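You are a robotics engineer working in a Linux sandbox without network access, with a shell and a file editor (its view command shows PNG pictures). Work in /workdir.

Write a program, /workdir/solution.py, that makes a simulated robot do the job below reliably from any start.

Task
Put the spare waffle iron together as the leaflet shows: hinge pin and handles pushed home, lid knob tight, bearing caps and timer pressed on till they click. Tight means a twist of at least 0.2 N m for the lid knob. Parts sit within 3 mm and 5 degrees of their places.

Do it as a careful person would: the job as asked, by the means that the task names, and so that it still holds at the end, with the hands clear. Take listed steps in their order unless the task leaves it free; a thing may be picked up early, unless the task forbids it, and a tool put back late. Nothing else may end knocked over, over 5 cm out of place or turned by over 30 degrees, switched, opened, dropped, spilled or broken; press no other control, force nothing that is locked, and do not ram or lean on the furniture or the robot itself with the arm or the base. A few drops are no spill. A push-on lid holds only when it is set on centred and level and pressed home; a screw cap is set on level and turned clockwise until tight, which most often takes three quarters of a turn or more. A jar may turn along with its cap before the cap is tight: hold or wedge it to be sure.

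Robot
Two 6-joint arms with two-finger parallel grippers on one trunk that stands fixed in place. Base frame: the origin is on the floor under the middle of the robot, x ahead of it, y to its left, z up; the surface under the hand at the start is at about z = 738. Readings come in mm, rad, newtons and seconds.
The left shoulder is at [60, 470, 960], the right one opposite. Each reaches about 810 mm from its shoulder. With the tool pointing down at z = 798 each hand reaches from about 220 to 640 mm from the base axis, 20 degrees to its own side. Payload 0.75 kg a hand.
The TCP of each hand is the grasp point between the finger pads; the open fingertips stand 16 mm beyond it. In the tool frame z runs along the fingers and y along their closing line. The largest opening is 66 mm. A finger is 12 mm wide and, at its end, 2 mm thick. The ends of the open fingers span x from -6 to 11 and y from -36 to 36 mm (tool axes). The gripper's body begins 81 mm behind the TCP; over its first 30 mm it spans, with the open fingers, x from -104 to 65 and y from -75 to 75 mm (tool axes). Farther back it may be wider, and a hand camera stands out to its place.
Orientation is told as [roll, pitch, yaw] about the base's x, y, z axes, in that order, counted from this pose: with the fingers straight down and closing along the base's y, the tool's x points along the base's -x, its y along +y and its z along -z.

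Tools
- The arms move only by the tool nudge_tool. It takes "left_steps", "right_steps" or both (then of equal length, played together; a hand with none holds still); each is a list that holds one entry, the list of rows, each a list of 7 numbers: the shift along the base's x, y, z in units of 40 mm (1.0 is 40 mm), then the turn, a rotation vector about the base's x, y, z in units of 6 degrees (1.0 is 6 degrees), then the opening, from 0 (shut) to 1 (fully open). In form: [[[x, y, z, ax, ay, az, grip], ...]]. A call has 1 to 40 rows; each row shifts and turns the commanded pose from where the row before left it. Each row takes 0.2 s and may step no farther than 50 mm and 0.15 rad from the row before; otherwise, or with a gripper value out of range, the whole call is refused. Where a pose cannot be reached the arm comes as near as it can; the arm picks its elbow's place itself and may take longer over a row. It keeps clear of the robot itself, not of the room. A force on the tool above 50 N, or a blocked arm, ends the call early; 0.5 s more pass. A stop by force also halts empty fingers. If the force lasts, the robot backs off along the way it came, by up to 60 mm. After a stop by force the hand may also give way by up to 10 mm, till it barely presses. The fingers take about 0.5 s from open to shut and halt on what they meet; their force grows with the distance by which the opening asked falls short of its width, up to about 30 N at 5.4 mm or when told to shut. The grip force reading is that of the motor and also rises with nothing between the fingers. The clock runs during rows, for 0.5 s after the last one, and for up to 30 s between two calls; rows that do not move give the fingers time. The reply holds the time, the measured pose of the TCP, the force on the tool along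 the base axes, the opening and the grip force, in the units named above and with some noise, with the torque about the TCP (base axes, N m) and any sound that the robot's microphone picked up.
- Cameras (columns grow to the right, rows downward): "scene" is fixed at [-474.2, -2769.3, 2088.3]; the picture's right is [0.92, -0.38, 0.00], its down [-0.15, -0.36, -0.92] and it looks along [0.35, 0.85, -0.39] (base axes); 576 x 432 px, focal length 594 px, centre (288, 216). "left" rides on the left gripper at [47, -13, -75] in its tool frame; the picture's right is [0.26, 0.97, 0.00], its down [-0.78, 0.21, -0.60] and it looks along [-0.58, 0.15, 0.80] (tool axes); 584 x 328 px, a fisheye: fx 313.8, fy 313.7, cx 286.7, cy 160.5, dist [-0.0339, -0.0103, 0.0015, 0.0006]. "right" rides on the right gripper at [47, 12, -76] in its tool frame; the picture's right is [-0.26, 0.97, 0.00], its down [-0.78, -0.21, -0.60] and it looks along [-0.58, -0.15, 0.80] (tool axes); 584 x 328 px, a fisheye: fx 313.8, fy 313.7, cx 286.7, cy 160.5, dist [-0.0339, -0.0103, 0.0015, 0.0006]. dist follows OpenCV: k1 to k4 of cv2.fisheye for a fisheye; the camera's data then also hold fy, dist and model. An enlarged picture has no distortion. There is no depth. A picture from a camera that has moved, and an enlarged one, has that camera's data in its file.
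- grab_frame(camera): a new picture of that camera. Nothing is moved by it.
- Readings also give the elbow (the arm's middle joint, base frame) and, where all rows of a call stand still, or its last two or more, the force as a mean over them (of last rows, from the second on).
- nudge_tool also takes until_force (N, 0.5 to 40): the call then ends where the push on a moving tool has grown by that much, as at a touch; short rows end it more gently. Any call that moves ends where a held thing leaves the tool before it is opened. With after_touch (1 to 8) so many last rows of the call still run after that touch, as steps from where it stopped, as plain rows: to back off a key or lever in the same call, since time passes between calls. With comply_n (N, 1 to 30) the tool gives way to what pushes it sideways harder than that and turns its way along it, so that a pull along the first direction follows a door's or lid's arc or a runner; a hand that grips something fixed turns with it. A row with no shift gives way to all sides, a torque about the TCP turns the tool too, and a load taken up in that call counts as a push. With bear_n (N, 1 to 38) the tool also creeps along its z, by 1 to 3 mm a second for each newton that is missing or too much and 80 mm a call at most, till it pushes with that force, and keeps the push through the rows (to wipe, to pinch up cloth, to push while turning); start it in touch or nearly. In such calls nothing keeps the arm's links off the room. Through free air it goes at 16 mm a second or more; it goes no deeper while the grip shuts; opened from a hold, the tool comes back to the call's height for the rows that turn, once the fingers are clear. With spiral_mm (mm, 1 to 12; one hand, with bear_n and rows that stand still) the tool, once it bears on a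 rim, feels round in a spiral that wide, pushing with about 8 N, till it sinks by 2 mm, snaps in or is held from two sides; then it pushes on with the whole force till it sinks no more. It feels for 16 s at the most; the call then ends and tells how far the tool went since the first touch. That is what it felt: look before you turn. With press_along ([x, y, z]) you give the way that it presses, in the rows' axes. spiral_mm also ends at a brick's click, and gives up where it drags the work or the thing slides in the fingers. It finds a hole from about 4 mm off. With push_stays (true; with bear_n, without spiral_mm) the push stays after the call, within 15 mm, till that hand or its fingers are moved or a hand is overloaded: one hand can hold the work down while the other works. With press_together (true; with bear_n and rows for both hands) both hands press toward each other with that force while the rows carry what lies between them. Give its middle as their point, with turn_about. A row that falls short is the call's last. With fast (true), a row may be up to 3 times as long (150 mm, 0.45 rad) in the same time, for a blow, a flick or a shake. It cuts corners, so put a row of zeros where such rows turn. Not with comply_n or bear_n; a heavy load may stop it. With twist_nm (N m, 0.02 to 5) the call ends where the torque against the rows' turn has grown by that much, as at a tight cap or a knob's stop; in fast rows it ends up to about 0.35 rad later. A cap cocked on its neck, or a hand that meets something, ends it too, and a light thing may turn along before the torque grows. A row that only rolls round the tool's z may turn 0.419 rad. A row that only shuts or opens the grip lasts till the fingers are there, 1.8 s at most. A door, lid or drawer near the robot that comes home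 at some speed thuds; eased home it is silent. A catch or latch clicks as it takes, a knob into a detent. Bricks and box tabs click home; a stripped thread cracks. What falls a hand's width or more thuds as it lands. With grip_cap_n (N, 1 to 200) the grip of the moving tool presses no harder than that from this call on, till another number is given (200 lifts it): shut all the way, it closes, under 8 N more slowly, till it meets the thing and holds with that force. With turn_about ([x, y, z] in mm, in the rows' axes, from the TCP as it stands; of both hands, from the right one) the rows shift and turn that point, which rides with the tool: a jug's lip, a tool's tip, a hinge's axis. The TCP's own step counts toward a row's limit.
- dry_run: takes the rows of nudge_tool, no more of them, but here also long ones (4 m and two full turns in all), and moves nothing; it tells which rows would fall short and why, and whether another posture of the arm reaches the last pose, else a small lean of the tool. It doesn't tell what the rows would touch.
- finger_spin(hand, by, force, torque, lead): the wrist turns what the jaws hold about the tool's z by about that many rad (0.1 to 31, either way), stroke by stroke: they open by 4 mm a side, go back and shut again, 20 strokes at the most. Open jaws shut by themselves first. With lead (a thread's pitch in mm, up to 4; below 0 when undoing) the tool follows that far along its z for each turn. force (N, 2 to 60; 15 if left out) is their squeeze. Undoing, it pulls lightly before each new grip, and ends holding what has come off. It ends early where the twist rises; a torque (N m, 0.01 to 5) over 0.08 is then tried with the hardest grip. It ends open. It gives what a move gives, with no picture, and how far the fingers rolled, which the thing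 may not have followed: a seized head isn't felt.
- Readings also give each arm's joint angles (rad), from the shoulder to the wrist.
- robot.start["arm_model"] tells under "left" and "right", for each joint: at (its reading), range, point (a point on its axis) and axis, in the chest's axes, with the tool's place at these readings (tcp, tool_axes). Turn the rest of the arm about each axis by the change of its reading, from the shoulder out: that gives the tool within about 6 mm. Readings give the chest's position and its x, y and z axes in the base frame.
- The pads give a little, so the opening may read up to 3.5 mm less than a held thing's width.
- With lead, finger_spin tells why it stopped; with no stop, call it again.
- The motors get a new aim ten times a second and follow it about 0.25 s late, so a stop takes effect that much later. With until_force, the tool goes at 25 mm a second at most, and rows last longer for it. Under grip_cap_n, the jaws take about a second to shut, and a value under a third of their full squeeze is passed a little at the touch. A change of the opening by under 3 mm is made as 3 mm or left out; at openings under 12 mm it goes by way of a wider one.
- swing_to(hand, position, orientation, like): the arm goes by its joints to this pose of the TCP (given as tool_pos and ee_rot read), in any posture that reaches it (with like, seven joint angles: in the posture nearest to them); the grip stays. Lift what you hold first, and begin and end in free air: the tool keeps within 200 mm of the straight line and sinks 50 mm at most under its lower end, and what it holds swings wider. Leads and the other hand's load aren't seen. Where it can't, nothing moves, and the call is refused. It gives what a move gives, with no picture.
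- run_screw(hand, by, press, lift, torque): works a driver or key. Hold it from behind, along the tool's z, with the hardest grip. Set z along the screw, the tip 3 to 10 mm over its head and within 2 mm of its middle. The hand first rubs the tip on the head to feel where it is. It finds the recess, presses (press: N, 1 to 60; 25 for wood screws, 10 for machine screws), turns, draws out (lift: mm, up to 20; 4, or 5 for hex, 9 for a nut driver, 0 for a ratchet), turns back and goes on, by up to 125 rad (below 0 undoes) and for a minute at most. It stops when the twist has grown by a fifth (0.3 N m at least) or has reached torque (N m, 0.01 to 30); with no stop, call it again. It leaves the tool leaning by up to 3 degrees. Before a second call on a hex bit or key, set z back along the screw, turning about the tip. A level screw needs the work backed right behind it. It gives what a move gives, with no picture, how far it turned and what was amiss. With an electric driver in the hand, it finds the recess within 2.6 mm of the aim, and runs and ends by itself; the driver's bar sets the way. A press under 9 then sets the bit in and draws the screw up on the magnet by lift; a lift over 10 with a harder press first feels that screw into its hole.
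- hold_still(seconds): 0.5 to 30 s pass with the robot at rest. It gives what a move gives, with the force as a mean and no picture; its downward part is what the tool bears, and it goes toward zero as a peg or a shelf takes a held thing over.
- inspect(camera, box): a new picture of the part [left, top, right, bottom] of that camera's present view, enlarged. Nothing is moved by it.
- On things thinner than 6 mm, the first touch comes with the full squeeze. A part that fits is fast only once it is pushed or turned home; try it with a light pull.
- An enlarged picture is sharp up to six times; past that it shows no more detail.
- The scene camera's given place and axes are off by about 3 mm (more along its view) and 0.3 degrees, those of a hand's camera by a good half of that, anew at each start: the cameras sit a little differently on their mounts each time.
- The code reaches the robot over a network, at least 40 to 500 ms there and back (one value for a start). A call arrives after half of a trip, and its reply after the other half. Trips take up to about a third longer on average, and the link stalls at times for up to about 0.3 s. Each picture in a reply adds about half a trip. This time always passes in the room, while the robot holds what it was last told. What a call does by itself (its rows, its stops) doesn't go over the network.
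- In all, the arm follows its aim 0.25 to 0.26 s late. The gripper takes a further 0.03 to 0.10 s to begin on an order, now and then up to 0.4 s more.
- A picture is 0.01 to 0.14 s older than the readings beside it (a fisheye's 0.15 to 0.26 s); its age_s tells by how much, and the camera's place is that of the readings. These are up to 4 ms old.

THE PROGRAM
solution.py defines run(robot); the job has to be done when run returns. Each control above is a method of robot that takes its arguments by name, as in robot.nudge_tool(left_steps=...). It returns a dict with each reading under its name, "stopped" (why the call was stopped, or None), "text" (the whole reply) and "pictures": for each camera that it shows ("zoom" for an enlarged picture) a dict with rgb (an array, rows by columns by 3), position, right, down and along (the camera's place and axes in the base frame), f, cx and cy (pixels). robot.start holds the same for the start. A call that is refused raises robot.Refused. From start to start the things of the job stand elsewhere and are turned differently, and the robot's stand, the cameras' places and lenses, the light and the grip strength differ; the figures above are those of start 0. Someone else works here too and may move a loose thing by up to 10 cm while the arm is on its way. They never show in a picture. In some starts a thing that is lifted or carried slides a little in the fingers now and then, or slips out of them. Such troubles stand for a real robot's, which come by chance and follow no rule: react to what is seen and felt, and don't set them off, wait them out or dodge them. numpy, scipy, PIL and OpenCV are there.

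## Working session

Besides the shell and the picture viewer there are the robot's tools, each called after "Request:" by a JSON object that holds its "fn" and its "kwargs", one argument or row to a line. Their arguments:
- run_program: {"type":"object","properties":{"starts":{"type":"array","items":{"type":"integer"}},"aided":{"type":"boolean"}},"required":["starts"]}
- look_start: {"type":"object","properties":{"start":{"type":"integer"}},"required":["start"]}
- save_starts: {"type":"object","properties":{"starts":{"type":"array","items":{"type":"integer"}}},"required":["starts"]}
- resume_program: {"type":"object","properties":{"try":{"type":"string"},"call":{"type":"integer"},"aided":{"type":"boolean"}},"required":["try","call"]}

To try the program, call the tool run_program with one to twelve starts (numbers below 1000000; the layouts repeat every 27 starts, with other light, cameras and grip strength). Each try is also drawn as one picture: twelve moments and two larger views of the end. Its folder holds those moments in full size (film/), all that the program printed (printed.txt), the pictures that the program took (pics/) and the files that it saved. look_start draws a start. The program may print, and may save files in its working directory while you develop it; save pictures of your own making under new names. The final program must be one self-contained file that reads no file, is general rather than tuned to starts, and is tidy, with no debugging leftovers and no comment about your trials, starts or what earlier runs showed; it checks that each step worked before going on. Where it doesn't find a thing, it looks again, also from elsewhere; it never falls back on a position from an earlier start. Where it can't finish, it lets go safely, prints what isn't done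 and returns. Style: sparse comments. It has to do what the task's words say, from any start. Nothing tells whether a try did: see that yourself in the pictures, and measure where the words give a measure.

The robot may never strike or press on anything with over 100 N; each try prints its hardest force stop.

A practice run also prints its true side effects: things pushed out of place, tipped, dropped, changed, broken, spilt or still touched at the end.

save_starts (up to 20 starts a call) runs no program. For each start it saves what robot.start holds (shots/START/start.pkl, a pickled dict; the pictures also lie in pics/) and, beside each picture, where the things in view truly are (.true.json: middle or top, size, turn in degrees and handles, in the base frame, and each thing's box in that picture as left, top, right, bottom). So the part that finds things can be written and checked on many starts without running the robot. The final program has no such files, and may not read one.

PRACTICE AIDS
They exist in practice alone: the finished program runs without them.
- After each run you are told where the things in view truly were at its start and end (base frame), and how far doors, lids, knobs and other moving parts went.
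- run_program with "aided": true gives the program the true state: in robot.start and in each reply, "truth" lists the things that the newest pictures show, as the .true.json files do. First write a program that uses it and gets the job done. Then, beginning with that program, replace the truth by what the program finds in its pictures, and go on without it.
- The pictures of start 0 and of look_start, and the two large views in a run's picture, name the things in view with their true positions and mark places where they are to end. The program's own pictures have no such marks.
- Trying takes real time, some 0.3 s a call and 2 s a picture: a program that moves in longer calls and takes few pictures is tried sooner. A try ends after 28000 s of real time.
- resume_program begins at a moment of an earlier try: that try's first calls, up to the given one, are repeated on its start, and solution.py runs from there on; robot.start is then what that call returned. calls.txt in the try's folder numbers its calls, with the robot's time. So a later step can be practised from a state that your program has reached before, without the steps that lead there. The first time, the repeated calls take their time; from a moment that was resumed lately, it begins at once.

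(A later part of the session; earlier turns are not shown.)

```bash
cd /workdir && cat src/f_arm.py src/h_world.py
```

```text
# ---------------------------------------------------------------- the arms

DRAG, DRAG_BY_LOAD = vec(0.1, 0.27, 0.1, 0.14, 0.15, 0.14) * DEG, vec(0, 0.06, 0.06, 0, 0, 0) * DEG
GIVE = vec(0.88, 0.23, 0.23, 0.85, 0.9, 3.0) * DEG
SAG = vec(0, 0.65, 0.6, 0, 0, 0)
Q_MID = vec(0.5, 0.3, 1.5, 0, 1.2, 0)
DRIFT = spread(0.45, 0.45, 0.45, 0.08, 0.08, 0.08)
FINGER = np.array([(-1.6, 0, 16), (8.5, 0, 16), (8.5, 1.3, 16), (-1.6, 1.3, 16), (18, 5, -34), (18, 25, -34),
                   (-29, 7, -60), (-29, 25, -60), (18, 7, -60), (18, 25, -60)])
KNUCKLE = np.array([(21 + 11 * np.cos(a), y, 11 * np.sin(a) - 46) for a in np.arange(12) * np.pi / 6 for y in (5, 26)]
                   + [(x, y, -66) for x in (-28, 24) for y in (6, 30)])


def corners(x, y, z):
    return np.array([(a, b, c) for a in x for b in y for c in z], float)


def crust(points, step):
    """Points all over the convex hull of some corners."""
    found = []
    for a, b, c in points[ConvexHull(points).simplices]:
        n = int(1.5 * np.linalg.norm([b - a, c - a, c - b], axis=1).max() / step) + 1
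        i, j = np.nonzero(np.add.outer(np.arange(n + 1), np.arange(n + 1)) <= n)
        found.append(a + np.outer(i / n, b - a) + np.outer(j / n, c - a))
    return thinned(np.vstack(found), step)


JAW = [FINGER, KNUCKLE, corners((-26, 22), (5, 40), (-95, -64))]
PALM = [corners((-30, 25), pm(63), (-102, -74)), corners(pm(28), pm(32), (-220, -100)),
        corners((-112, -58), pm(22), (-137, -92)), corners((-60, -28), pm(20), (-137, -105)),
        corners((25, 66), pm(26), (-102, -64))]
JAW_POINTS = np.vstack([crust(FINGER, 3.0)[crust(FINGER, 3.0)[:, 2] > -15]] + [crust(P, 9.0) for P in JAW])
PALM_POINTS = np.vstack([crust(P, 18.0) for P in PALM])
JAW_SOLIDS, PALM_SOLIDS = [hull(P) for P in JAW], [hull(P) for P in PALM]


def hand_points(width):
    jaw = JAW_POINTS + EY * width / 2
    return np.vstack([jaw, jaw * (1, -1, 1), PALM_POINTS])


def hand_shape(width):
    s = Shape(1)
    for body in PALM_SOLIDS:
        s.solid(body)
    for body in JAW_SOLIDS:
        for k in BOTH:
            s.solid(Convex(body.n * (1, k, 1), body.d + body.n[:, 1] * width / 2))
    return s


def finger_edges(width):
    s = Shape(1.5)
    for k in BOTH:
        back, front, outer, heel, brow = [(x, k * (y + width / 2), z) for x, y, z in (
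            (-1.62, -0.13, 16), (8.45, -0.13, 16), (8.45, 1.14, 16), (-23.5, 5.94, -45), (15.65, 18.96, -22))]
        s.line(front, back, (0, -k, 0), EZ, weight=3)
        s.line(back, heel, (0, -k, 0), (-1, 0, 0.15))
        s.line(outer, brow, (0, k, 0.4), (1, 0, 0.25))
    return s.done()


def read_pose(reply, hand):
    roll, pitch, yaw = reply[hand + "_ee_rot"]
    return pose(reply[hand + "_tool_pos"], rz(yaw) @ ry(pitch) @ rx(roll) @ DOWN)


class Arm:
    """One arm: where its tool truly is, and the rows that bring it somewhere in spite of play and sag."""

    def __init__(self, hand, start, belief):
        self.hand, self.belief = hand, belief
        self.errors = np.zeros(36)
        deviation = np.r_[vec(1.5, 0.6, 0.6, 3.5, 2.5, 4) * DEG, np.full(6, 0.25 * DEG),
                          vec(0, 0.03, 0.08, 0.3, 0.3, 0) * DEG, 5, 5, 5, np.full(3, 0.35 * DEG),
                          0.8, 0.8, 0.8, np.full(3, 0.1 * DEG), np.sqrt(np.diag(DRIFT))]
        belief.add(self, np.diag(deviation ** 2))
        self.held = self.hold = self.touching = self.eased = self.watched = self.q = None
        self.borne, self.borne_at = 0.0, np.zeros(3)
        self.grip, self.bias, self.side, self.pushing = 1.0, np.zeros(6), np.zeros(6), np.zeros(3)
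        self.note(start)
        self.lose_track()
        self.given_mount = inv(read_pose(start, hand)) @ Camera(start["pictures"][hand]).T
        self.lens = Camera(start["pictures"][hand])
        self.eye = Body(belief, self, self.given_mount, spread(1.8, 1.8, 1.8, 0.17, 0.17, 0.17))
        self.fingers = Body(belief, self, np.eye(4), np.zeros((6, 6)))

    def note(self, reply):
        q = np.delete(np.array(reply[self.hand + "_joint angles"], float), 2)
        finer = joints_for(self.hand, read_pose(reply, self.hand))
        if finer is not None and np.abs(finer - q).max() < 0.004:
            q = finer
        if self.q is not None:
            far, turned = gap(forward(self.hand, q), forward(self.hand, self.q))
            kept = np.exp(-far / 200 - turned / 1.5)
            self.errors[30:] *= kept
            self.belief.fade(slice(self.at.stop - 6, self.at.stop), kept, (1 - kept ** 2) * DRIFT)
        self.q = self.last = q
        self.width = reply[self.hand + "_gripper_width"]
        self.force = np.array(reply.get(self.hand + "_mean force", reply[self.hand + "_contact_force"]))

    def has_hold(self):
        return self.width > max(self.hold.width - 6, 0.4 * self.hold.width)

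    def load(self, q):
        return weight_torques(self.hand, q) + torques(self.hand, q, -EZ * self.borne, self.borne_at)

    def _offsets(self, q):
        e = self.errors
        return e[:6] + e[6:12] * (q - Q_MID) + e[12:18] * self.load(q)

    def _ends(self):
        S = pose(shoulder(self.hand))
        return S @ screw(self.errors[18:24]) @ inv(S), screw(self.errors[24:30] + self.errors[30:])

    def pose(self, q=None):
        q = self.q if q is None else q
        base, tool = self._ends()
        return base @ forward(self.hand, q + self._offsets(q)) @ tool

    def joints(self, T, margin=0.05):
        """The readings at which the tool truly is at T, or None."""
        base, tool = self._ends()
        q = joints_for(self.hand, inv(base) @ T @ inv(tool))
        if q is None:
            return None
        q = q - self._offsets(q - self.errors[:6])
        inside = np.all(q > Q_LOW + margin) and np.all(q < Q_HIGH - margin)
        return q if inside and q[2] > 0.3 + margin and q[4] > 0.15 + margin else None

    def slopes(self):
        axes, points, T = arm_axes(self.hand, self.q + self._offsets(self.q))
        J = np.vstack([(np.cross(axes, T[:3, 3] - points) @ T[:3, :3]).T, (axes @ T[:3, :3]).T])
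        G = np.zeros((6, len(self.belief.P)))
        G[:, self.at] = np.hstack([J, J * (self.q - Q_MID), J * self.load(self.q),
                                   adjoint(inv(T) @ pose(shoulder(self.hand))), np.eye(6), np.eye(6)])
        return G

    def shift(self, dx):
        self.errors = self.errors + dx

    def sag(self, q):
        return GIVE * (self.load(q) - (1 - SAG) * weight_torques(self.hand, q))

    def drag(self, q):
        """How far friction lets each joint trail its aim."""
        return DRAG + DRAG_BY_LOAD * np.abs(self.load(q))

    def softness(self, way):
        """How far the tool gives along a direction, in mm for each newton."""
        return 1000 * GIVE @ torques(self.hand, self.q, way) ** 2

    def rows(self, path, push=None):
        """Rows for a list of joint readings; push is a force that the tool is to exert at the end."""
        rows, self.eased = [], None
        for k, q in enumerate(path):
            drag = self.drag(q)
            self.side = np.clip(self.side + (q - self.last) / (0.04 * DEG + 0.1 * drag), -1, 1)
            self.aim = q - self.sag(q) - self.bias + self.side * drag
            if push is not None:
                self.aim = self.aim + GIVE * torques(self.hand, q, push[k])
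            rows += self.rows_to(forward(self.hand, self.aim))
            self.last = q
        return rows

    def rows_to(self, T):
        shift = T[:3, 3] - self.command[:3, 3]
        turn = rotvec(T[:3, :3] @ self.command[:3, :3].T)
        n = int(max(np.linalg.norm(shift) / 48, np.linalg.norm(turn) / 0.145)) + 1
        self.command = T
        return [[*map(float, shift / 40 / n), *map(float, turn / (6 * DEG) / n), self.grip]] * n

    def still(self, count):
        return [[0.0] * 6 + [self.grip]] * count

    def learn(self):
        """After a move through free air: correct the sag by where the joints came to rest."""
        off, drag = self.q - self.aim - self.sag(self.q) - self.bias, self.drag(self.q)
        sliding = np.abs(self.side) > 0.9
        beyond = off - np.clip(off, -drag, drag)
        self.bias += np.where(sliding, 0.5 * (off + self.side * drag + beyond), beyond)
        self.side = np.clip(-(self.q - self.aim - self.sag(self.q) - self.bias) / drag, -1, 1)

    def lose_track(self):
        """After a stop or a seeking move the robot's own aim lies about where the arm is."""
        self.side[:] = 0
        self.aim = self.q - self.sag(self.q) - self.bias
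        self.command, self.in_step = forward(self.hand, self.aim), False

    def limbs(self, q=None):
        elbow, wrist, _ = arm_points(self.hand, self.q if q is None else q)
        return np.vstack([np.linspace(shoulder(self.hand), elbow, 6)[2:], np.linspace(elbow, wrist, 9)[1:]])

    def mask(self, view):
        covered = np.zeros(view.free.shape, np.uint8)
        back = inv(self.eye.local)
        for k in BOTH:
            for piece in (FINGER, KNUCKLE):
                P = apply(back, (piece + EY * self.width / 2) * (1, k, 1))
                P = P[P[:, 2] > 1]
                rim = P[ConvexHull(P[:, :2] / P[:, 2:]).vertices]
                rim = np.concatenate([np.linspace(rim[i - 1], rim[i], 8) for i in range(len(rim))])
                cv2.fillPoly(covered, [np.clip(view.cam.pixels(rim), -9000, 9000).round().astype(np.int32)], 1)
        grow = 2 * int(1.5 + view.cam.f[0] / 300) + 1
        view.free = (cv2.dilate(covered, np.ones((grow, grow))) == 0) & (view.rgb.max(2) > 0)


# ---------------------------------------------------------------- moving and looking

class Trouble(Exception):
    """A step that did not work."""


class Part(Body):
    def __init__(self, belief, kind, parent, local, cov):
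        super().__init__(belief, parent, local, cov, kind.shape)
        self.kind, self.fitted, self.trust, self.sense, self.rested = kind, False, 1, 0.0, local

    def centre(self):
        return apply(self.pose(), self.shape.middle)

    def rides_on(self, body):
        return self.parent is body or (isinstance(self.parent, Part) and self.parent.rides_on(body))


def alike(kind, T):
    """All poses in which a part looks as at T."""
    turns = kind.turns or 24
    return [T @ flat(0, 0, 0, 2 * np.pi * k / turns) for k in range(turns)]


def seen_from(T, cov):
    """A covariance given at the pose T of a body's axes, in the body's own axes."""
    return adjoint(T) @ cov @ adjoint(T).T


def lying(local, shift, turn):
    return seen_from(pose(R=local[:3, :3].T), spread(shift, shift, 0.15, 0.05, 0.05, turn))


class Room:
    """What one arm and its load have to keep clear of."""

    def __init__(self, world, arm, partner=True, without=None):
        self.arm, self.floor, self.partner = arm, world.table.local[2, 3], partner
        other = world.other(arm)
        things = [apply(p.pose(), p.kind.skin) for p in world.parts if not p.rides_on(arm) and p is not without]
        self.things = cKDTree(np.vstack([world.leaflet] + things), balanced_tree=False)
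        self.other_hand = cKDTree(apply(other.pose(), hand_points(other.width)))
        self.other_limbs = cKDTree(other.limbs())

    def from_partner(self, q, P=None):
        P, limbs = apply(self.arm.pose(q), hand_points(66))[::3] if P is None else P, self.arm.limbs(q)
        return min(nearest(self.other_hand, P, 65).min() - 25, nearest(self.other_limbs, P, 110).min() - 70,
                   nearest(self.other_hand, limbs, 110).min() - 70, nearest(self.other_limbs, limbs, 150).min() - 110)

    def clearance(self, q, width, load=None):
        """How far the arm at q stays from everything, up to 40 mm; load is points in the tool's axes."""
        P = hand_points(width)
        slack = np.clip(-0.12 * (P[:, 2] + 15), 0, 9)
        if load is not None:
            P, slack = np.vstack([P, load]), np.r_[slack, np.zeros(len(load))]
        P = apply(self.arm.pose(q), P)
        return min(self.from_partner(q, P[::3]) if self.partner else 40, (nearest(self.things, P, 50) - slack).min(),
                   nearest(self.things, self.arm.limbs(q), 90).min() - 50, (P[:, 2] - slack).min() - self.floor, 40)


def nearest(tree, points, most):
    return tree.query(points, distance_upper_bound=most)[0]


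class Rig:
    """The robot with what it knows of the table."""

    def __init__(self, robot):
        self.robot, self.belief = robot, Belief()
        self.left, self.right = self.arms = [Arm(hand, robot.start, self.belief) for hand in SIDE]
        self.table = Body(self.belief, None, flat(0, 0, 740), spread(0, 0, 7, 0, 0, 0))
        self.parts, self.lost, self.leaflet, self.clicks, self.pops = [], [], np.zeros((1, 3)), 0, 0

    def other(self, arm):
        return self.right if arm is self.left else self.left

    def note(self, reply):
        for arm in self.arms:
            arm.note(reply)
        self.reply = reply
        heard = str(reply.get("heard"))
        self.clicks += heard.count("snap") + heard.count("click")
        self.pops += heard.count("pop")
        return reply

    def send(self, plans, **how):
        """Plays rows for one or both arms; False if they were cut short."""
        count = max(len(rows) for rows in plans.values())
        for first in range(0, count, 40):
            steps = {arm.hand + "_steps": [(rows + arm.still(count - len(rows)))[first:first + 40]]
                     for arm, rows in plans.items()}
            reply = self.note(self.robot.nudge_tool(**steps, **how))
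            short = bool(reply["stopped"]) or any("out of reach" in key for key in reply)
            if short or "bear_n" in how or "comply_n" in how:
                for arm in plans:
                    arm.lose_track()
            if short:
                return False
        return True

    def get_in_step(self, arm):
        """Rows count from the robot's own aim; a swing on the spot makes that known again."""
        if not arm.in_step:
            T = arm.command
            try:
                self.note(self.robot.swing_to(
                    hand=arm.hand, position=T[:3, 3].tolist(), like=np.insert(arm.q, 2, 0).tolist(),
                    orientation=Rotation.from_matrix(T[:3, :3] @ DOWN).as_euler("xyz").tolist()))
                arm.in_step = True
            except self.robot.Refused:
                pass

    def set_grip(self, arm, width):
        arm.grip = float(np.clip(width / 66, 0, 1))
        self.send({arm: arm.still(4)})

    def line(self, arm, A, B, step):
        far, turned = gap(A, B)
        n = int(max(far / step, turned * 300 / step)) + 1
        path = [arm.joints(blend(A, B, (k + 1) / n), 0.0) for k in range(n)]
        return None if any(q is None for q in path) else path

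    def glide(self, arm, T, step=12.0, **how):
        """A straight move of the tool."""
        path = None if T is None else self.line(arm, arm.pose(), T, step)
        if path is None:
            raise Trouble(f"the {arm.hand} hand does not reach")
        self.get_in_step(arm)
        free = self.send({arm: arm.rows(path) + arm.still(2)}, **how)
        if free and arm.touching is None:
            arm.learn()
        return free

    def play(self, arm, poses, push=(0, 0, 0)):
        """Goes through some poses, a row for each, with a steady push."""
        path = [arm.joints(T, 0.0) for T in poses]
        if any(q is None for q in path):
            raise Trouble(f"the {arm.hand} hand does not reach")
        self.get_in_step(arm)
        arm.pushing = vec(*push)
        self.send({arm: arm.rows(path, [arm.pushing] * len(path)) + arm.still(1)})

    def settle(self, arm, goal, within=0.8, tries=4):
        """Repeats small moves till the tool is at the pose that goal() gives."""
        for _ in range(tries):
            far, turned = gap(arm.pose(), goal())
            if far < within and turned < within * DEG:
                break
            self.glide(arm, goal(), 6.0)

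    def load_of(self, arm):
        carried = [apply(inv(arm.pose()) @ p.pose(), p.kind.coarse) for p in self.parts if p.rides_on(arm)]
        return thinned(np.vstack(carried), 12.0) if carried else None

    def raised(self, arm, T, height):
        """A pose above T, drawn in towards the shoulder as far as it has to be."""
        inward = unit((shoulder(arm.hand) - T[:3, 3]) * (1, 1, 0))
        return next((B for B in (shifted(T, height * EZ + inward * d) for d in range(0, 200, 20))
                     if arm.joints(B) is not None), None)

    def climb(self, arm, q, aside, height, step):
        """Legs that lead from q a step aside and then straight up; None if they are out of reach."""
        legs, A = [], arm.pose(q)
        for shift, up in ((aside, min(height, 25) * any(aside)), (0 * aside, height)):
            if any(shift) or up:
                B = self.raised(arm, shifted(A, shift), up)
                legs.append(None if B is None else self.line(arm, A, B, step))
                if legs[-1] is None:
                    return None
                A = B
        return legs

    def route(self, arm, q, room):
        """Legs of a way to q: up, across by the joints and down, with a step aside where that is needed."""
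        load, step = self.load_of(arm), 34.0 if arm.held is None else 24.0
        width, dice, heights = max(arm.width, 66 * arm.grip), self.belief.dice, (0, 50, 110, 180, 260)
        ends = [(arm.pose(e)[:3, 3], min(room.clearance(e, width, load), 18) - 2) for e in (arm.q, q)]
        ways = [(0 * EZ, a, 0 * EZ, b) for a, b in sorted(((a, b) for a in heights for b in heights), key=sum)]
        ways += [(vec(*dice.randn(2), 0) * (50 + k / 2), dice.choice(heights), vec(*dice.randn(2), 0) * 70 * (k % 3 == 2),
                  dice.choice(heights)) for k in range(240)]
        best = -99, None
        for aside, up, beside, down in ways:
            rise, fall = self.climb(arm, arm.q, aside, up, 0.7 * step), self.climb(arm, q, beside, down, 0.7 * step)
            if rise is None or fall is None:
                continue
            a, fall = rise[-1][-1] if rise else arm.q, sum(fall, [q])[::-1]
            n = int(max(np.abs(fall[0] - a) * (650, 650, 500, 300, 300, 270)) / step) + 1
            legs = rise + [list(np.linspace(a, fall[0], n + 1)[1:]), fall[1:]]
            worst, path = 0, sum(legs, [])
            for p in path[2::4] + path[::4] + path[1::2]:
                need = min([18] + [c + 0.12 * np.linalg.norm(arm.pose(p)[:3, 3] - at) for at, c in ends])
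                worst = min(worst, room.clearance(p, width, load) - need)
                if worst < best[0]:
                    break
            if worst > best[0]:
                best = worst, legs
            if worst > -2 * any(aside) - 0.01:
                break
        return best[1] if best[0] > -7 else None

    def travel(self, arm, T):
        q = arm.joints(T)
        legs = None if q is None else self.route(arm, q, Room(self, arm))
        if legs is None:
            raise Trouble(f"no free way for the {arm.hand} hand")
        self.get_in_step(arm)
        arm.watched = None
        rows = sum((arm.rows(leg) + arm.still(2) for leg in legs if leg), [])
        if not self.send({arm: rows}):
            raise Trouble(f"the {arm.hand} hand was stopped on its way")
        arm.learn()

    def rest(self, arm):
        T = pose((280, 480 * SIDE[arm.hand], 1030), DOWN)
        if arm.touching is None and gap(arm.pose(), T)[0] > 40:
            self.travel(arm, T)

    def viewpoints(self, arm, target, distance, steepness, pixel=(290, 115)):
        """Reachable tool poses that show the target from the given steepness, the handiest first."""
        ray = arm.eye.local[:3, :3] @ arm.lens.T[:3, :3].T @ arm.lens.rays(pixel)
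        side = unit(np.cross(ray, EX))
        M = np.array([ray, side, np.cross(ray, side)])
        outward, found = np.arctan2(*(target - shoulder(arm.hand))[1::-1]), []
        for elevation in steepness:
            for bearing in outward + np.arange(-90, 91, 15) * DEG:
                for roll in (0, -0.5, 0.5):
                    R = rz(bearing) @ ry(elevation * DEG) @ rx(roll) @ M
                    T = pose(target - R @ (ray * distance + arm.eye.local[:3, 3]), R)
                    q = arm.joints(T, 0.12)
                    if q is not None:
                        found.append((abs(q[3]) + 0.5 * abs(q[5]) + 0.015 * abs(elevation - steepness[0]), T))
        return [T for _, T in sorted(found, key=lambda f: f[0])]

    def go_to_any(self, arm, poses):
        room = Room(self, arm)
        for T in poses:
            if room.clearance(arm.joints(T), 66, self.load_of(arm)) > 25:
                try:
                    self.travel(arm, T)
                    return True
                except Trouble:
                    pass
        return False

    def picture(self, arm, at=None, size=None):
        """A view of the hand's camera; if a point is given, enlarged to so many mm around it."""
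        limit, half = vec(*arm.lens.rgb.shape[1::-1]), np.inf
        if at is not None:
            P = apply(inv(arm.eye.pose()), at)
            half = max(size / 2 * arm.lens.f[0] / np.linalg.norm(P), 45)
        if half > 0.7 * limit[1]:
            pic = self.robot.grab_frame(camera=arm.hand)["pictures"][arm.hand]
        else:
            half = min(half, limit[1] / 2)
            middle = np.clip(arm.lens.pixels(P), half, limit - half)
            box = np.r_[middle - half, middle + half].astype(int).tolist()
            pic = self.robot.inspect(camera=arm.hand, box=box)["pictures"]["zoom"]
        view = View(pic)
        view.arm = arm
        arm.mask(view)
        return view

    def pictures(self, arms, at, size):
        """Views of a point by those hands that have it before their cameras."""
        for arm in arms:
            P = apply(inv(arm.eye.pose()), at)
            off = np.abs(arm.lens.pixels(P) - arm.lens.c) - 0.3 * size * arm.lens.f[0] / np.linalg.norm(P)
            if np.all(off < arm.lens.c) and np.linalg.norm(P) < 700:
                yield self.picture(arm, at, size)

    def in_the_way(self, view, part):
        back, other = inv(view.arm.eye.pose()), self.other(view.arm)
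        sight = unit(apply(back, part.centre()))
        near = [(p.shape, back @ p.pose()) for p in self.parts if p is not part and np.linalg.norm(
            np.cross(sight, apply(back, p.centre()))) < p.shape.size + part.shape.size]
        return near + [(hand_shape(other.width), back @ other.pose())]

    def expect(self, view, part):
        C, _, S = self.belief.relative(view.arm.eye, part)
        return Fit(view, part.shape, C, S, self.in_the_way(view, part))

    def measure(self, view, part, least=0.41):
        """Fits a part to a view and takes that in; None if the view does not show enough of it."""
        fit = self.expect(view, part)
        if fit.trace().weight.sum() < 14:
            return None
        fit = fit.best(self.belief.dice)
        good = bool(fit.shown > 12 and fit.match - 0.006 * fit.strain > least and fit.strain < 35)
        if good:
            self.belief.take(view.arm.eye, part, fit)
        self.record(view, part, fit, good)
        return good

    def record(self, view, part, fit, good):
        pass

    def search(self, view, parts, loosen, leeways=(3, 8)):
        """Measures parts; if none of them fits, again with the leeway that loosen gives."""
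        results = [self.measure(view, p) for p in parts]
        if any(results) or all(r is None for r in results):
            return any(results)
        kept = self.belief.P.copy()
        for much in leeways:
            loosen(much)
            if any([self.measure(view, p, 0.46 + 0.004 * much) for p in parts]):
                return True
        self.belief.P = kept
        return False

    def unsettle(self, much=1.0):
        """A touch may have shifted the work, and its parts within their play."""
        play = {FRAME: spread(1, 1, 0.02, 0.01, 0.01, 0.4) * much ** 2, HOUSING: spread(0.5, 0.1, 0.1, 0.2, 0.03, 0.03),
                LID: seen_from(pose((-116, 0, 10)), spread(0.3, 0.3, 0.1, 0.1, 0.05, 0.5))}
        for part in self.parts:
            if part.fitted:
                part.loosen(play.get(part.kind, spread(0.2, 0.2, 0.1, 0.2, 0.2, 0.3)))

    def measure_work(self, view, but=None, leeways=(3, 8)):
        """Measures what is built so far, beginning with the parts that show most."""
        shown = {p: self.expect(view, p).trace(2000).weight.sum() for p in self.parts if p.fitted and p is not but}
        built = sorted((p for p in shown if shown[p] >= 14), key=lambda p: -shown[p])
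        seen = self.search(view, built[:2], self.unsettle, leeways)
        return any([self.measure(view, p) for p in built[2:]]) or seen

    def lose(self, part):
        self.parts.remove(part)
        self.lost.append(part)
        part.fitted = False
        return Trouble(f"the {part.kind.name} is not where it was")

    def calibrate_mount(self, arm):
        for width in (40, 66):
            self.set_grip(arm, width)
            view = self.picture(arm, arm.pose()[:3, 3], 95)
            view.free = view.rgb.max(2) > 0
            C, _, S = self.belief.relative(arm.eye, arm.fingers)
            fit = Fit(view, finger_edges(arm.width), C, S).best(self.belief.dice)
            if fit.match > 0.45:
                self.belief.take(arm.eye, arm.fingers, fit)
            self.record(view, arm.fingers, fit, fit.match > 0.45)
```

```bash
cd /workdir && cat src/j_hands.py
```

```text
# ---------------------------------------------------------------- taking hold and putting down

PAD, TIP = vec(3, 0, 9), vec(3.4, 0, 16)
STRENGTH = 11.5


class Grip:
    """A pose of the tool in a part's axes; slant: the part turns so far as the fingers shut."""

    def __init__(self, point, closing, approach, width, cost, play=8.0, slant=0.0, sway=1.0):
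        R = np.array([np.cross(closing, approach), closing, approach]).T
        self.shut = pose(point - R @ PAD, R)
        self.T = pose(point - rz(slant) @ R @ PAD, rz(slant) @ R)
        self.width, self.cost, self.slant, self.sway = width, cost, slant, sway
        self.opening, self.gap = min(66.0, width + 2 * play), 0.0 if play else 3.0


def grips_at(point, closing, width, cost=0.0, lean=50, **how):
    closing = unit(closing)
    return [Grip(vec(*point), k * closing, rot(closing * a) @ -EZ, width, cost, **how)
            for a in np.arange(-lean, min(lean + 1, 180), 10) * DEG for k in BOTH]


def pokes_at(point, way):
    """Poses in which the shut fingers meet an upright face with the corner of their tips."""
    found = []
    for lean in (20, 30, 40, 50):
        for k in BOTH:
            closing, approach = k * np.cross(way, EZ), np.sin(lean * DEG) * way - np.cos(lean * DEG) * EZ
            R = np.array([np.cross(closing, approach), closing, approach]).T
            corner = TIP + 5 * np.sign(R[:, 0] @ way) * EX
            found.append(Grip(point + R @ (PAD - corner), closing, approach, 0, abs(lean - 40) / 40, play=0))
    return found


def presses_on(point, closing, opening, lean=20):
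    """Poses in which the tips of the parted fingers stand on a level face."""
    return [Grip(vec(*point) + g.T[:3, :3] @ (PAD - TIP), g.T[:3, 1], g.T[:3, 2], opening, 2 * (1 + g.T[2, 2]), play=0)
            for g in grips_at(point, closing, opening, lean=lean)]


def around(step):
    return [vec(np.cos(a), np.sin(a), 0) for a in np.arange(0, 360, step) * DEG]


def every_grip(kind):
    if kind is PAN:
        return [g for k in BOTH for g in
                grips_at((0, k * 88.5, 24), EY, 3) + grips_at((k * 99, 0, 11.5), EX, 2, 0.3)
                + grips_at((k * 99, 25, 11.5), EX, 2, 0.6) + grips_at((k * 99, -25, 11.5), EX, 2, 0.6)]
    if kind is HOUSING:
        return [g for u in around(15) if u[0] > 0.6 and abs(u[1]) > 0.3
                for g in grips_at(92.2 * u + 15 * EZ, u, 5.5, 0.5 * abs(u[1]), 20, sway=4)]
    if kind is EARED:
        return [g for u in around(10) if abs(u[0]) > 0.3 for g in grips_at(84 * u + 26 * EZ, u, 6, play=6, sway=1.5)]
    if kind is BOSSED:
        return [g for u in around(15)[:12] for g in grips_at((0, 0, 26), u, 22, play=10)]
    if kind is LID:
        return grips_at((48, 0, 43), EY, 22.6, lean=30)
    if kind is BLOCK:
        return grips_at((0, 0, 27), EY, 38, lean=180) + grips_at((0, 0, 23), EX, 24, 0.25, 180)
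    if kind is CAP:
        return grips_at((0, 0, 22), EY, 49, lean=180, play=7) + grips_at((0, 0, 33), EX, 31, 0.8, 180)
    if kind is PIN:
        return grips_at((0, -32, 11), EX, 20, lean=180)
    if kind is KNOB:
        return [g for u in around(30)[:6] for g in grips_at((0, 0, 14), u, 30, lean=180)]
    if kind is TIMER:
        return grips_at((0, 0, 13), EY, 36, lean=180) + grips_at((0, 0, 13), EX, 48, 0.3, 180, play=7)
    return grips_at((10, 0, 11), EY, 24, lean=180)


def spin_grips():
    """Grips on the knob that put its axis on that of the wrist."""
    return [Grip(12.5 * EZ + 2.6 * np.cross(u, -EZ), u, -EZ, 30, 0) for u in around(30)]


def askew_grips(kind):
    """Rough grips on a long part that is too far off to be met squarely."""
    if kind not in (HANDLE, PIN):
        return []
    point, closing, width = ((0, 0, 11), EY, 24) if kind is HANDLE else ((0, -30, 11), EX, 20)
    return [g for slant in (-35, -20, 20, 35)
            for g in grips_at(point, closing, width, 0.5 + abs(slant) / 40, play=21, slant=slant * DEG, sway=4)]


class Hands(Finder):
    def effort(self, arm, q, weight):
        return weight_torques(arm.hand, q)[1] + torques(arm.hand, q, -EZ * weight)[1]

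    def stance(self, arm, T, weight=0.0):
        """How awkward a pose of the tool is; infinite if it is out of reach."""
        q = arm.joints(T) if T[2, 2] < -0.1 else None
        if q is None:
            return np.inf
        return (0.7 * np.arccos(max(-1.0, min(1.0, -T[2, 2]))) + 0.2 * abs(q[3]) + 0.08 * abs(q[5])
                + 1.5 * max(0, 0.95 - q[2]) + 2 * max(0, 0.55 - q[4])
                + 2 * max(0, self.effort(arm, q, weight) - STRENGTH))

    def worst_stance(self, arm, poses):
        """The worst stance on a way; infinite also if the wrist would have to turn past its stop."""
        worst = max(self.stance(arm, T) for T in poses)
        if worst < np.inf and np.any(np.abs(np.diff([arm.joints(T)[5] for T in poses])) > 2.5):
            return np.inf
        return worst

    def choose(self, arms, part, grips, places, way=45 * EZ):
        """The handiest (cost, arm, grip, place) to bring a part to one of the (cost, pose) places, or None."""
        rooms, best = {}, (np.inf,)

        def free(arm, grip, at, without=None):
            if (arm, without) not in rooms:
                rooms[arm, without] = Room(self, arm, False, without)
            return rooms[arm, without].clearance(arm.joints(at), grip.opening) > 1.0

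        picks = []
        for arm in arms:
            for grip in grips:
                T = part.pose() @ grip.T
                cost = grip.cost + self.stance(arm, T)
                if cost < np.inf and arm.joints(T @ pose(-55 * EZ)) is not None:
                    picks.append((cost, arm, grip))
        for first, arm, grip in sorted(picks, key=lambda p: p[0]):
            if first >= best[0] or not free(arm, grip, part.pose() @ grip.T):
                continue
            ends = []
            for extra, place in places:
                if first + extra < best[0]:
                    T = place @ grip.shut
                    cost = first + extra + max(self.stance(arm, B, part.kind.weight) for B in (T, shifted(T, way)))
                    ends.append((cost, place))
            for cost, place in sorted(ends, key=lambda e: e[0])[:6]:
                if cost < best[0] and free(arm, grip, place @ grip.shut, part):
                    best = cost, arm, grip, place
        return best if len(best) > 1 else None

    def handiest(self, arms, part, grips, poses=()):
        """The best (arm, grip) for a part that is to pass through the given poses."""
        rooms = {arm: Room(self, arm, partner=False) for arm in arms}
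        rated = [(g.cost + self.worst_stance(arm, [T @ g.T for T in (part.pose(), *poses)]), arm, g)
                 for arm in arms for g in grips]
        for cost, arm, grip in sorted(rated, key=lambda r: r[0]):
            T = part.pose() @ grip.T
            if cost < np.inf and arm.joints(T @ pose(-55 * EZ)) is not None:
                if rooms[arm].clearance(arm.joints(T @ pose(-grip.gap * EZ)), grip.opening) > 0.5:
                    return arm, grip
        raise Trouble(f"no hand gets at the {part.kind.name}")

    def make_way(self, arm, T):
        """Brings the tool to T, with the other arm out of the way if need be."""
        try:
            if Room(self, arm).from_partner(arm.joints(T)) < 18:
                raise Trouble("the other hand is there")
            self.travel(arm, T)
        except Trouble:
            self.rest(self.other(arm))
            self.travel(arm, T)

    def sight(self, arm, part):
        """Measures a part that lies before the hand, and what is around it; returns how far it has moved."""
        view, was = self.picture(arm), part.pose()
        if part.fitted:
            self.unsettle()
            self.measure_work(view)
        else:
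            loosen = lambda much: part.loosen(lying(part.local, 2.5 * much, 2.5 * much))
            loosen(1)
            if not self.search(view, [part], loosen):
                raise self.lose(part)
            self.measure_all(view, part)
        return gap(was, part.pose())[0]

    def reach_for(self, arm, part, grip):
        at = lambda back: part.pose() @ grip.T @ pose(-back * EZ)
        self.make_way(arm, at(55))
        if self.sight(arm, part) > 18:
            raise Trouble(f"the {part.kind.name} has moved")
        arm.grip = grip.opening / 66
        self.glide(arm, at(30), 6)
        self.settle(arm, lambda: at(26), 1.5, 3)
        self.glide(arm, at(5), 6)
        arm.touching = part
        self.advance(arm, lambda: at(0), at(0)[:3, 2], 4.0, near=1.0)

    def grasp(self, arm, part, grip):
        self.set_grip(arm, 0)
        arm.hold = grip
        if not arm.has_hold() or arm.width > grip.width + 4:
            self.draw_back(arm, grip.opening)
            raise Trouble(f"the fingers missed the {part.kind.name}")
        off = inv(part.pose() @ grip.T @ pose(PAD)) @ arm.pose() @ pose(PAD)
        off = pose(off[:3, 3] * (1, 0, 1), ry(rotvec(off[:3, :3])[1]))
        part.put(arm, pose(PAD) @ inv(grip.shut @ pose(PAD) @ off), np.zeros((6, 6)))
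        arm.held = part
        self.doubt_hold(arm, grip.sway)

    def doubt_hold(self, arm, much):
        part = arm.held
        part.loosen(seen_from(inv(part.local) @ pose(PAD), spread(0.8, 0.25, 0.8, 0.8, 1.5, 0.6) * much ** 2))

    def laid_like(self, part, local):
        """Where a part lies on the table, given that it rests on the same face as at local."""
        lies = inv(self.table.pose()) @ part.pose()
        return pose((*lies[:2, 3], local[2, 3]), rz(yaw_of(lies @ inv(local))) @ local[:3, :3])

    def lift(self, arm, height=30):
        """Lifts what the hand holds; if it is too far off for the shoulder, slides it nearer first."""
        part = arm.held
        inward = unit((shoulder(arm.hand) - arm.pose()[:3, 3]) * (1, 1, 0))
        for _ in range(8):
            if self.effort(arm, arm.q, part.kind.weight) < STRENGTH:
                break
            self.glide(arm, shifted(arm.pose(), 15 * inward), 5)
        if gap(self.table.pose() @ part.rested, part.pose())[0] < 130:
            part.rested = self.laid_like(part, part.rested)
        arm.borne, arm.borne_at, arm.touching = part.kind.weight, apply(part.local, part.kind.centre), None
        self.glide(arm, self.raised(arm, arm.pose(), height), 6)

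    def measure_held(self, view, arm):
        if not arm.has_hold():
            raise Trouble(f"the {arm.held.kind.name} slipped out")
        return self.search(view, [arm.held], lambda much: self.doubt_hold(arm, much))

    def take(self, arm, part, grip):
        self.reach_for(arm, part, grip)
        if part.parent is self.table:
            part.rested = part.local
        self.grasp(arm, part, grip)
        self.lift(arm)
        self.doubt_hold(arm, grip.sway)
        self.measure_held(self.picture(arm), arm)

    def advance(self, arm, goal, way, most, firm=0.0, near=0.5, step=4.0):
        """Moves along way till goal() is near and holds against firm newtons, or pushing with most is in vain.

        Returns how far off the goal still is.
        """
        off = lambda: goal()[:3, 3] - arm.pose()[:3, 3]
        force, was, trim, clicks, soft = 0.0, 0.0, np.zeros(3), self.clicks, arm.softness(way)
        for _ in range(45):
            before = off() @ way
            if before < near and (was >= firm or before < -4):
                break
            lead = np.clip(before + 0.3, 0.5, 2.0 if force > 1.5 else step)
            path = self.line(arm, arm.pose(), shifted(goal(), (lead - before) * way + trim), 2.0)
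            if path is None:
                break
            path += [path[-1]] * int(abs(force - was) / 3)
            push = np.outer(np.linspace(was, force, len(path) + 1)[1:], way)
            if not self.send({arm: arm.rows(path, push) + arm.still(1)}):
                self.get_in_step(arm)
                was = 0.0
                break
            was, gain = force, before - off() @ way
            self.advanced(arm, goal, way, force)
            aside = off() - (off() @ way) * way
            trim = 0.85 * trim + 0.6 * unit(aside) * max(0, np.linalg.norm(aside) - 0.4)
            trim *= min(1, 2.5 / (np.linalg.norm(trim) + 1e-9))
            stalled = gain < 0.35 * lead
            if self.clicks > clicks or stalled and force >= most:
                break
            if stalled or off() @ way < near:
                force = min(most, force + min(2.0, 2.5 / soft) + 0.35 * force)
            else:
                force = max(0, force - max(0, gain - lead) / soft)
        arm.pushing, arm.eased = was * way, arm.joints(shifted(goal(), -(off() @ way) * way), 0.0)
        return off() @ way

    def advanced(self, arm, goal, way, force):
        pass

    def relax(self, *arms):
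        """Stops pushing, and stays where the tool is."""
        count = 1 + int(max(np.linalg.norm(arm.pushing) for arm in arms) / 4)
        fading, plans = np.linspace(1, 0, count + 1)[1:], {}
        for arm in arms:
            arm.side[1:3] = 0
            arm.last = arm.q if arm.eased is None else (arm.q + arm.eased) / 2
            plans[arm] = arm.rows([arm.last] * count, np.outer(fading, arm.pushing)) + arm.still(1)
            arm.pushing = np.zeros(3)
        self.send(plans)

    def let_go(self, arm, base, local, cov):
        part = arm.held
        arm.borne = 0.0
        self.relax(arm)
        part.put(base, local, cov)
        arm.held = None
        self.draw_back(arm, arm.hold.opening)

    def draw_back(self, arm, opening):
        self.set_grip(arm, opening)
        self.glide(arm, arm.pose() @ pose(-30 * EZ), 5)
        arm.touching, arm.grip = None, 1.0
        self.glide(arm, arm.pose() @ pose(-25 * EZ), 8)

    def set_down(self, arm, local):
        """Puts the held part on the table and measures where it lies."""
        part = arm.held
        at = lambda up: shifted(self.table.pose() @ local, up * EZ) @ inv(part.local)
        self.make_way(arm, at(30))
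        self.doubt_hold(arm, 1.5)
        self.measure_held(self.picture(arm), arm)
        self.glide(arm, at(8), 6)
        arm.touching = self.table
        self.advance(arm, lambda: at(0), -EZ, 6.0, 2.0)
        local = self.laid_like(part, local)
        self.let_go(arm, self.table, local, lying(local, 2.0, 2.0))
        self.sight(arm, part)
```

```bash
cd /workdir && cat src/l_fit.py
```

```text
# ---------------------------------------------------------------- bringing a part to its seat

class Seat:
    """Where a part belongs on its base; it goes in along way for depth mm, of which the hand leaves short."""

    def __init__(self, kind, base, local, depth, way=-EZ, mouth=(0, 0, 0), short=0.0):
        self.kind, self.base, self.local, self.depth, self.short = kind, base, local, depth, short
        self.local_way, self.mouth, self.part = way, vec(*mouth), None

    def way(self):
        return self.base.pose()[:3, :3] @ self.local_way

    def across(self, angle):
        return rot(angle * self.way()) @ self.base.pose()[:3, :3] @ np.roll(self.local_way, 1)

    def pose(self, out=0.0):
        return shifted(self.base.pose() @ self.local, -out * self.way())

    def spot(self):
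        return apply(self.pose(self.depth), self.mouth)

    def tool(self, out=0.0):
        """The pose of the tool that holds the part so far out."""
        return self.pose(out) @ inv(self.part.local)

    def out(self):
        return (self.pose() - self.part.pose())[:3, 3] @ self.way()

    def aside(self, point=(0, 0, 0)):
        off = apply(self.part.pose(), point) - apply(self.pose(), point)
        return off - (off @ self.way()) * self.way()

    def turned(self):
        D = inv(self.pose()) @ self.part.pose()
        yaw = wrap(yaw_of(D), 2 * np.pi / self.kind.turns) if self.kind.turns else 0
        return np.hypot(np.arccos(min(1.0, D[2, 2])), yaw) / DEG

    def holds(self, out, aside=4.0, turned=9.0):
        return self.out() < out and np.linalg.norm(self.aside()) < aside and self.turned() < turned


class Fitter(Workplace):
    def plan(self, seat, arms, grips):
        places = [(0, T) for T in alike(seat.kind, seat.pose(seat.short))]
        return self.choose(arms, seat.part, grips, places, -(seat.depth - seat.short + 30) * seat.way())

    def relay(self, seat, arms, grips):
        """Lays a part down where a hand can take it straight to its seat."""
        part = seat.part
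        yaw, was = yaw_of(inv(self.axes) @ seat.pose()), (part.parent, part.local)
        rests = [flat(0, 0, 0, yaw + a * DEG) for a in ((0, -25, 25, -50, 50) if part.kind.turns else (0,))]
        giver = min(SIDE, key=lambda hand: outreach(hand, part.pose()))
        rate = lambda T: (abs(outreach(arms[0].hand, T) - 450) / 100 + max(0, outreach(giver, T) - 640) / 20
                          + np.linalg.norm((T - part.pose())[:2, 3]) / 400)
        places = sorted(((rate(T) - min(spare, 20) / 40, T) for spare, T in self.spots(part, rests, 25)),
                        key=lambda p: p[0])
        good = []
        for cost, T in places[:600:15]:
            part.parent, part.local = self.table, T
            plan = self.plan(seat, arms, grips)
            part.parent, part.local = was
            if plan is not None:
                good += [(cost + plan[0], B) for B in alike(part.kind, T)[::1 if part.kind.turns else 4]]
        self.shift_to(part, self.arms, good)

    def fetch(self, seat, arms, grips=None):
        grips = grips or every_grip(seat.kind)
        plan = self.plan(seat, arms, grips)
        if plan is None or plan[0] > 2.5:
            self.relay(seat, arms, grips)
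            plan = self.plan(seat, arms, grips)
        if plan is None:
            raise Trouble(f"no way to bring the {seat.kind.name} to its seat")
        _, arm, grip, place = plan
        seat.local = inv(seat.base.pose()) @ shifted(place, seat.short * seat.way())
        self.take(arm, seat.part, grip)
        return arm

    def watch(self, eye, spot):
        """Brings a free hand to where its camera shows a spot."""
        arm = self.other(eye)
        if eye.watched is not None and np.linalg.norm(eye.watched - spot) < 30:
            return True
        around_spot = spot + 14 * np.vstack([np.eye(3), -np.eye(3)])
        screens = [(hand_shape(arm.width), inv(arm.pose()))] + [
            (p.shape, inv(p.pose())) for p in self.parts if p is not arm.held]
        for distances in ((230, 290), (360, 440), (540,)):
            rated = []
            for far in distances:
                for k, T in enumerate(self.viewpoints(eye, spot, far, (32, 22, 45))[:40:2]):
                    at = (T @ eye.eye.local)[:3, 3]
                    hidden = np.any([s.hides(apply(B, around_spot + 12 * unit(at - spot)), apply(B, at))
                                     for s, B in screens], axis=0)
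                    rated.append((hidden.mean() + 0.02 * k + far / 600, T))
            if self.go_to_any(eye, [T for _, T in sorted(rated, key=lambda r: r[0])]):
                eye.watched = spot
                return True
        return False

    def study(self, arm, seat, sway=0.5):
        """Measures the held part against the work, with both cameras."""
        part = arm.held
        self.doubt_hold(arm, sway * arm.hold.sway)
        seen = work_seen = False
        for view in self.pictures((arm, self.other(arm)), (seat.spot() + part.centre()) / 2, part.kind.field):
            seen |= bool(self.measure(view, part) if seen else self.measure_held(view, arm))
            work_seen |= self.measure_work(view)
        if not (seen and work_seen):
            raise Trouble(f"the {part.kind.name} is not seen against its seat")

    def look_over(self, arm, part):
        poses = self.viewpoints(arm, part.centre(), 190 + part.shape.size, (55, 40, 70))
        return self.go_to_any(arm, poses[self.belief.dice.randint(8):] + poses)

    def review(self, seat):
        """Measures a part that has been let go against the rest of the work, if need be from other places."""
        part, seen = seat.part, False
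        arms = sorted(self.arms, key=lambda a: gap(a.pose(), part.pose())[0])
        self.unsettle()
        for eyes in (arms, arms[:1], arms[1:]):
            if eyes is arms or self.look_over(eyes[0], part):
                for view in self.pictures(eyes, part.centre(), part.kind.field):
                    self.measure_work(view, part)
                    seen |= bool(self.measure(view, part) if seen else self.search(
                        view, [part], lambda k: part.loosen(spread(1, 1, 1, 0.8, 0.8, 0.8) * k * k)))
            if seen:
                return self.report(seat)
        raise self.lose(part)

    def find_work(self):
        for arm in self.arms[::-1] * 2:
            self.unsettle(2)
            if self.look_over(arm, self.frame) and self.measure_work(self.picture(arm), leeways=(3, 8, 20, 40)):
                return
            self.rest(arm)
        raise Trouble("the frame is not seen")

    def line_up(self, arm, seat):
        at = lambda out: seat.tool(seat.depth + out)
        self.make_way(arm, at(28))
        self.watch(self.other(arm), seat.spot())
        self.study(arm, seat, 1.0)
        if gap(arm.pose(), at(28))[0] > 18:
            self.make_way(arm, at(28))
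        self.glide(arm, at(9), 5)
        self.settle(arm, lambda: at(7), 1.0, 3)
        self.study(arm, seat)
        self.glide(arm, at(4), 3)
        arm.touching = seat.base

    def enter(self, arm, seat):
        """Finds the mouth of the seat, if need be in hops around where it is seen."""
        for k in range(14):
            at = lambda out: shifted(seat.tool(seat.depth + out), 0.75 * np.sqrt(k) * seat.across(2.4 * k))
            if k:
                self.relax(arm)
                self.glide(arm, at(4), 2)
                if k % 4 == 1:
                    self.unsettle()
                    self.study(arm, seat, 1.5)
                self.settle(arm, lambda: at(3), 0.6, 2)
            if self.advance(arm, lambda: at(-6), seat.way(), 2.0, near=1.5, step=3.0) < 2.5:
                return True
        return False

    def wiggle(self, arm, seat):
        """Frees a part that has jammed on its way in."""
        T, pivot = seat.tool(seat.out() - 2), seat.spot() + seat.way() * (seat.depth - seat.out()) / 2
        sides = [seat.across(a) * min(1, a / 2, 2 * np.pi - a / 2) for a in np.arange(1, 25) * np.pi / 6]
        self.play(arm, [pose(pivot, rot(2 * DEG * d)) @ shifted(T, 1.5 * d - pivot) for d in sides], 2 * seat.way())

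    def slide_in(self, arm, seat, most_jams=3):
        """Pushes on gently, in stages, as the frame slides on the table under a few newtons."""
        jams, push = 0, 5.0 if seat.local_way[2] else 2.8
        while True:
            aim = seat.short if seat.out() < seat.short + 28 else seat.out() - 20
            self.advance(arm, lambda: seat.tool(aim), seat.way(), push, 0 if aim else 2.0, step=3.5)
            self.unsettle()
            self.study(arm, seat, 1.5)
            self.report(seat)
            if seat.out() < seat.short + (2.0 if seat.local_way[2] else 1.0):
                return True
            if seat.out() > aim + 3 * (aim > seat.short):
                jams += 1
                if jams > most_jams:
                    return False
                self.wiggle(arm, seat)

    def true_up(self, arm, seat, within, point=(0, 0, 0)):
        """Shifts a part that rests loosely on its seat to the middle of it."""
        arm.borne /= 3
        for _ in range(3):
            self.relax(arm)
            self.study(arm, seat, 1.0)
            self.report(seat)
            off = seat.aside(point)
            if np.linalg.norm(off) < within:
                break
            goal = shifted(arm.pose(), -off)
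            self.advance(arm, lambda: goal, -unit(off), 3.0, near=0.4, step=1.5)
            self.unsettle(0.5)

    def back_out(self, arm, seat):
        self.relax(arm)
        arm.borne = seat.kind.weight
        self.glide(arm, shifted(arm.pose(), (seat.out() - seat.depth - 15) * seat.way()), 3)
        arm.touching = None
        self.unsettle(3)

    def release(self, arm, seat):
        out = 0 if seat.local_way[2] else seat.out()
        local = shifted(seat.local, -out * seat.local_way)
        seat.part.fitted = True
        self.let_go(arm, seat.base, local, spread(*1.5 + 2 * np.abs(seat.local_way), 2, 2, 2))
        self.review(seat)

    def install(self, seat, arms, go_in, grips=None):
        """Fetches the part, brings it in by go_in(arm) and lets go of it."""
        if seat.part.fitted:
            return self.review(seat)
        arm = self.fetch(seat, arms, grips)
        try:
            for _ in range(3):
                self.line_up(arm, seat)
                if go_in(arm):
                    return self.release(arm, seat)
                self.back_out(arm, seat)
            raise Trouble(f"the {seat.kind.name} does not go in")
        except Trouble:
            if arm.held and arm.touching:
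                if not arm.has_hold():
                    return self.release(arm, seat)
                self.back_out(arm, seat)
            raise

    def report(self, seat):
        pass

    def press(self, seat, presses, force):
        """Presses a part down with the fingertips till it clicks."""
        arm, grip = self.handiest(self.arms, seat.part, presses)
        clicks = self.clicks
        self.reach_for(arm, seat.part, grip)
        if self.clicks == clicks:
            self.advance(arm, lambda: seat.pose() @ grip.T, -EZ, force, force)
        self.relax(arm)
        self.draw_back(arm, grip.opening)
        seat.part.put(seat.base, seat.local, spread(0.6, 0.6, 1.0, 2, 2, 1))

    def poke(self, arm, seat, face):
        """Pushes a part to its stop with the tips of the shut fingers."""
        _, grip = self.handiest([arm], seat.part, pokes_at(face - 5 * seat.local_way, seat.local_way))
        self.reach_for(arm, seat.part, grip)
        self.advance(arm, lambda: seat.pose(-7) @ grip.T, seat.way(), 2.8, step=3.0)
        self.relax(arm)
        self.glide(arm, shifted(arm.pose(), -8 * seat.way()), 4)
        self.draw_back(arm, 0)
        seat.part.put(seat.base, seat.local, spread(*0.8 + 3 * np.abs(seat.local_way), 2, 2, 2))
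        self.review(seat)
```

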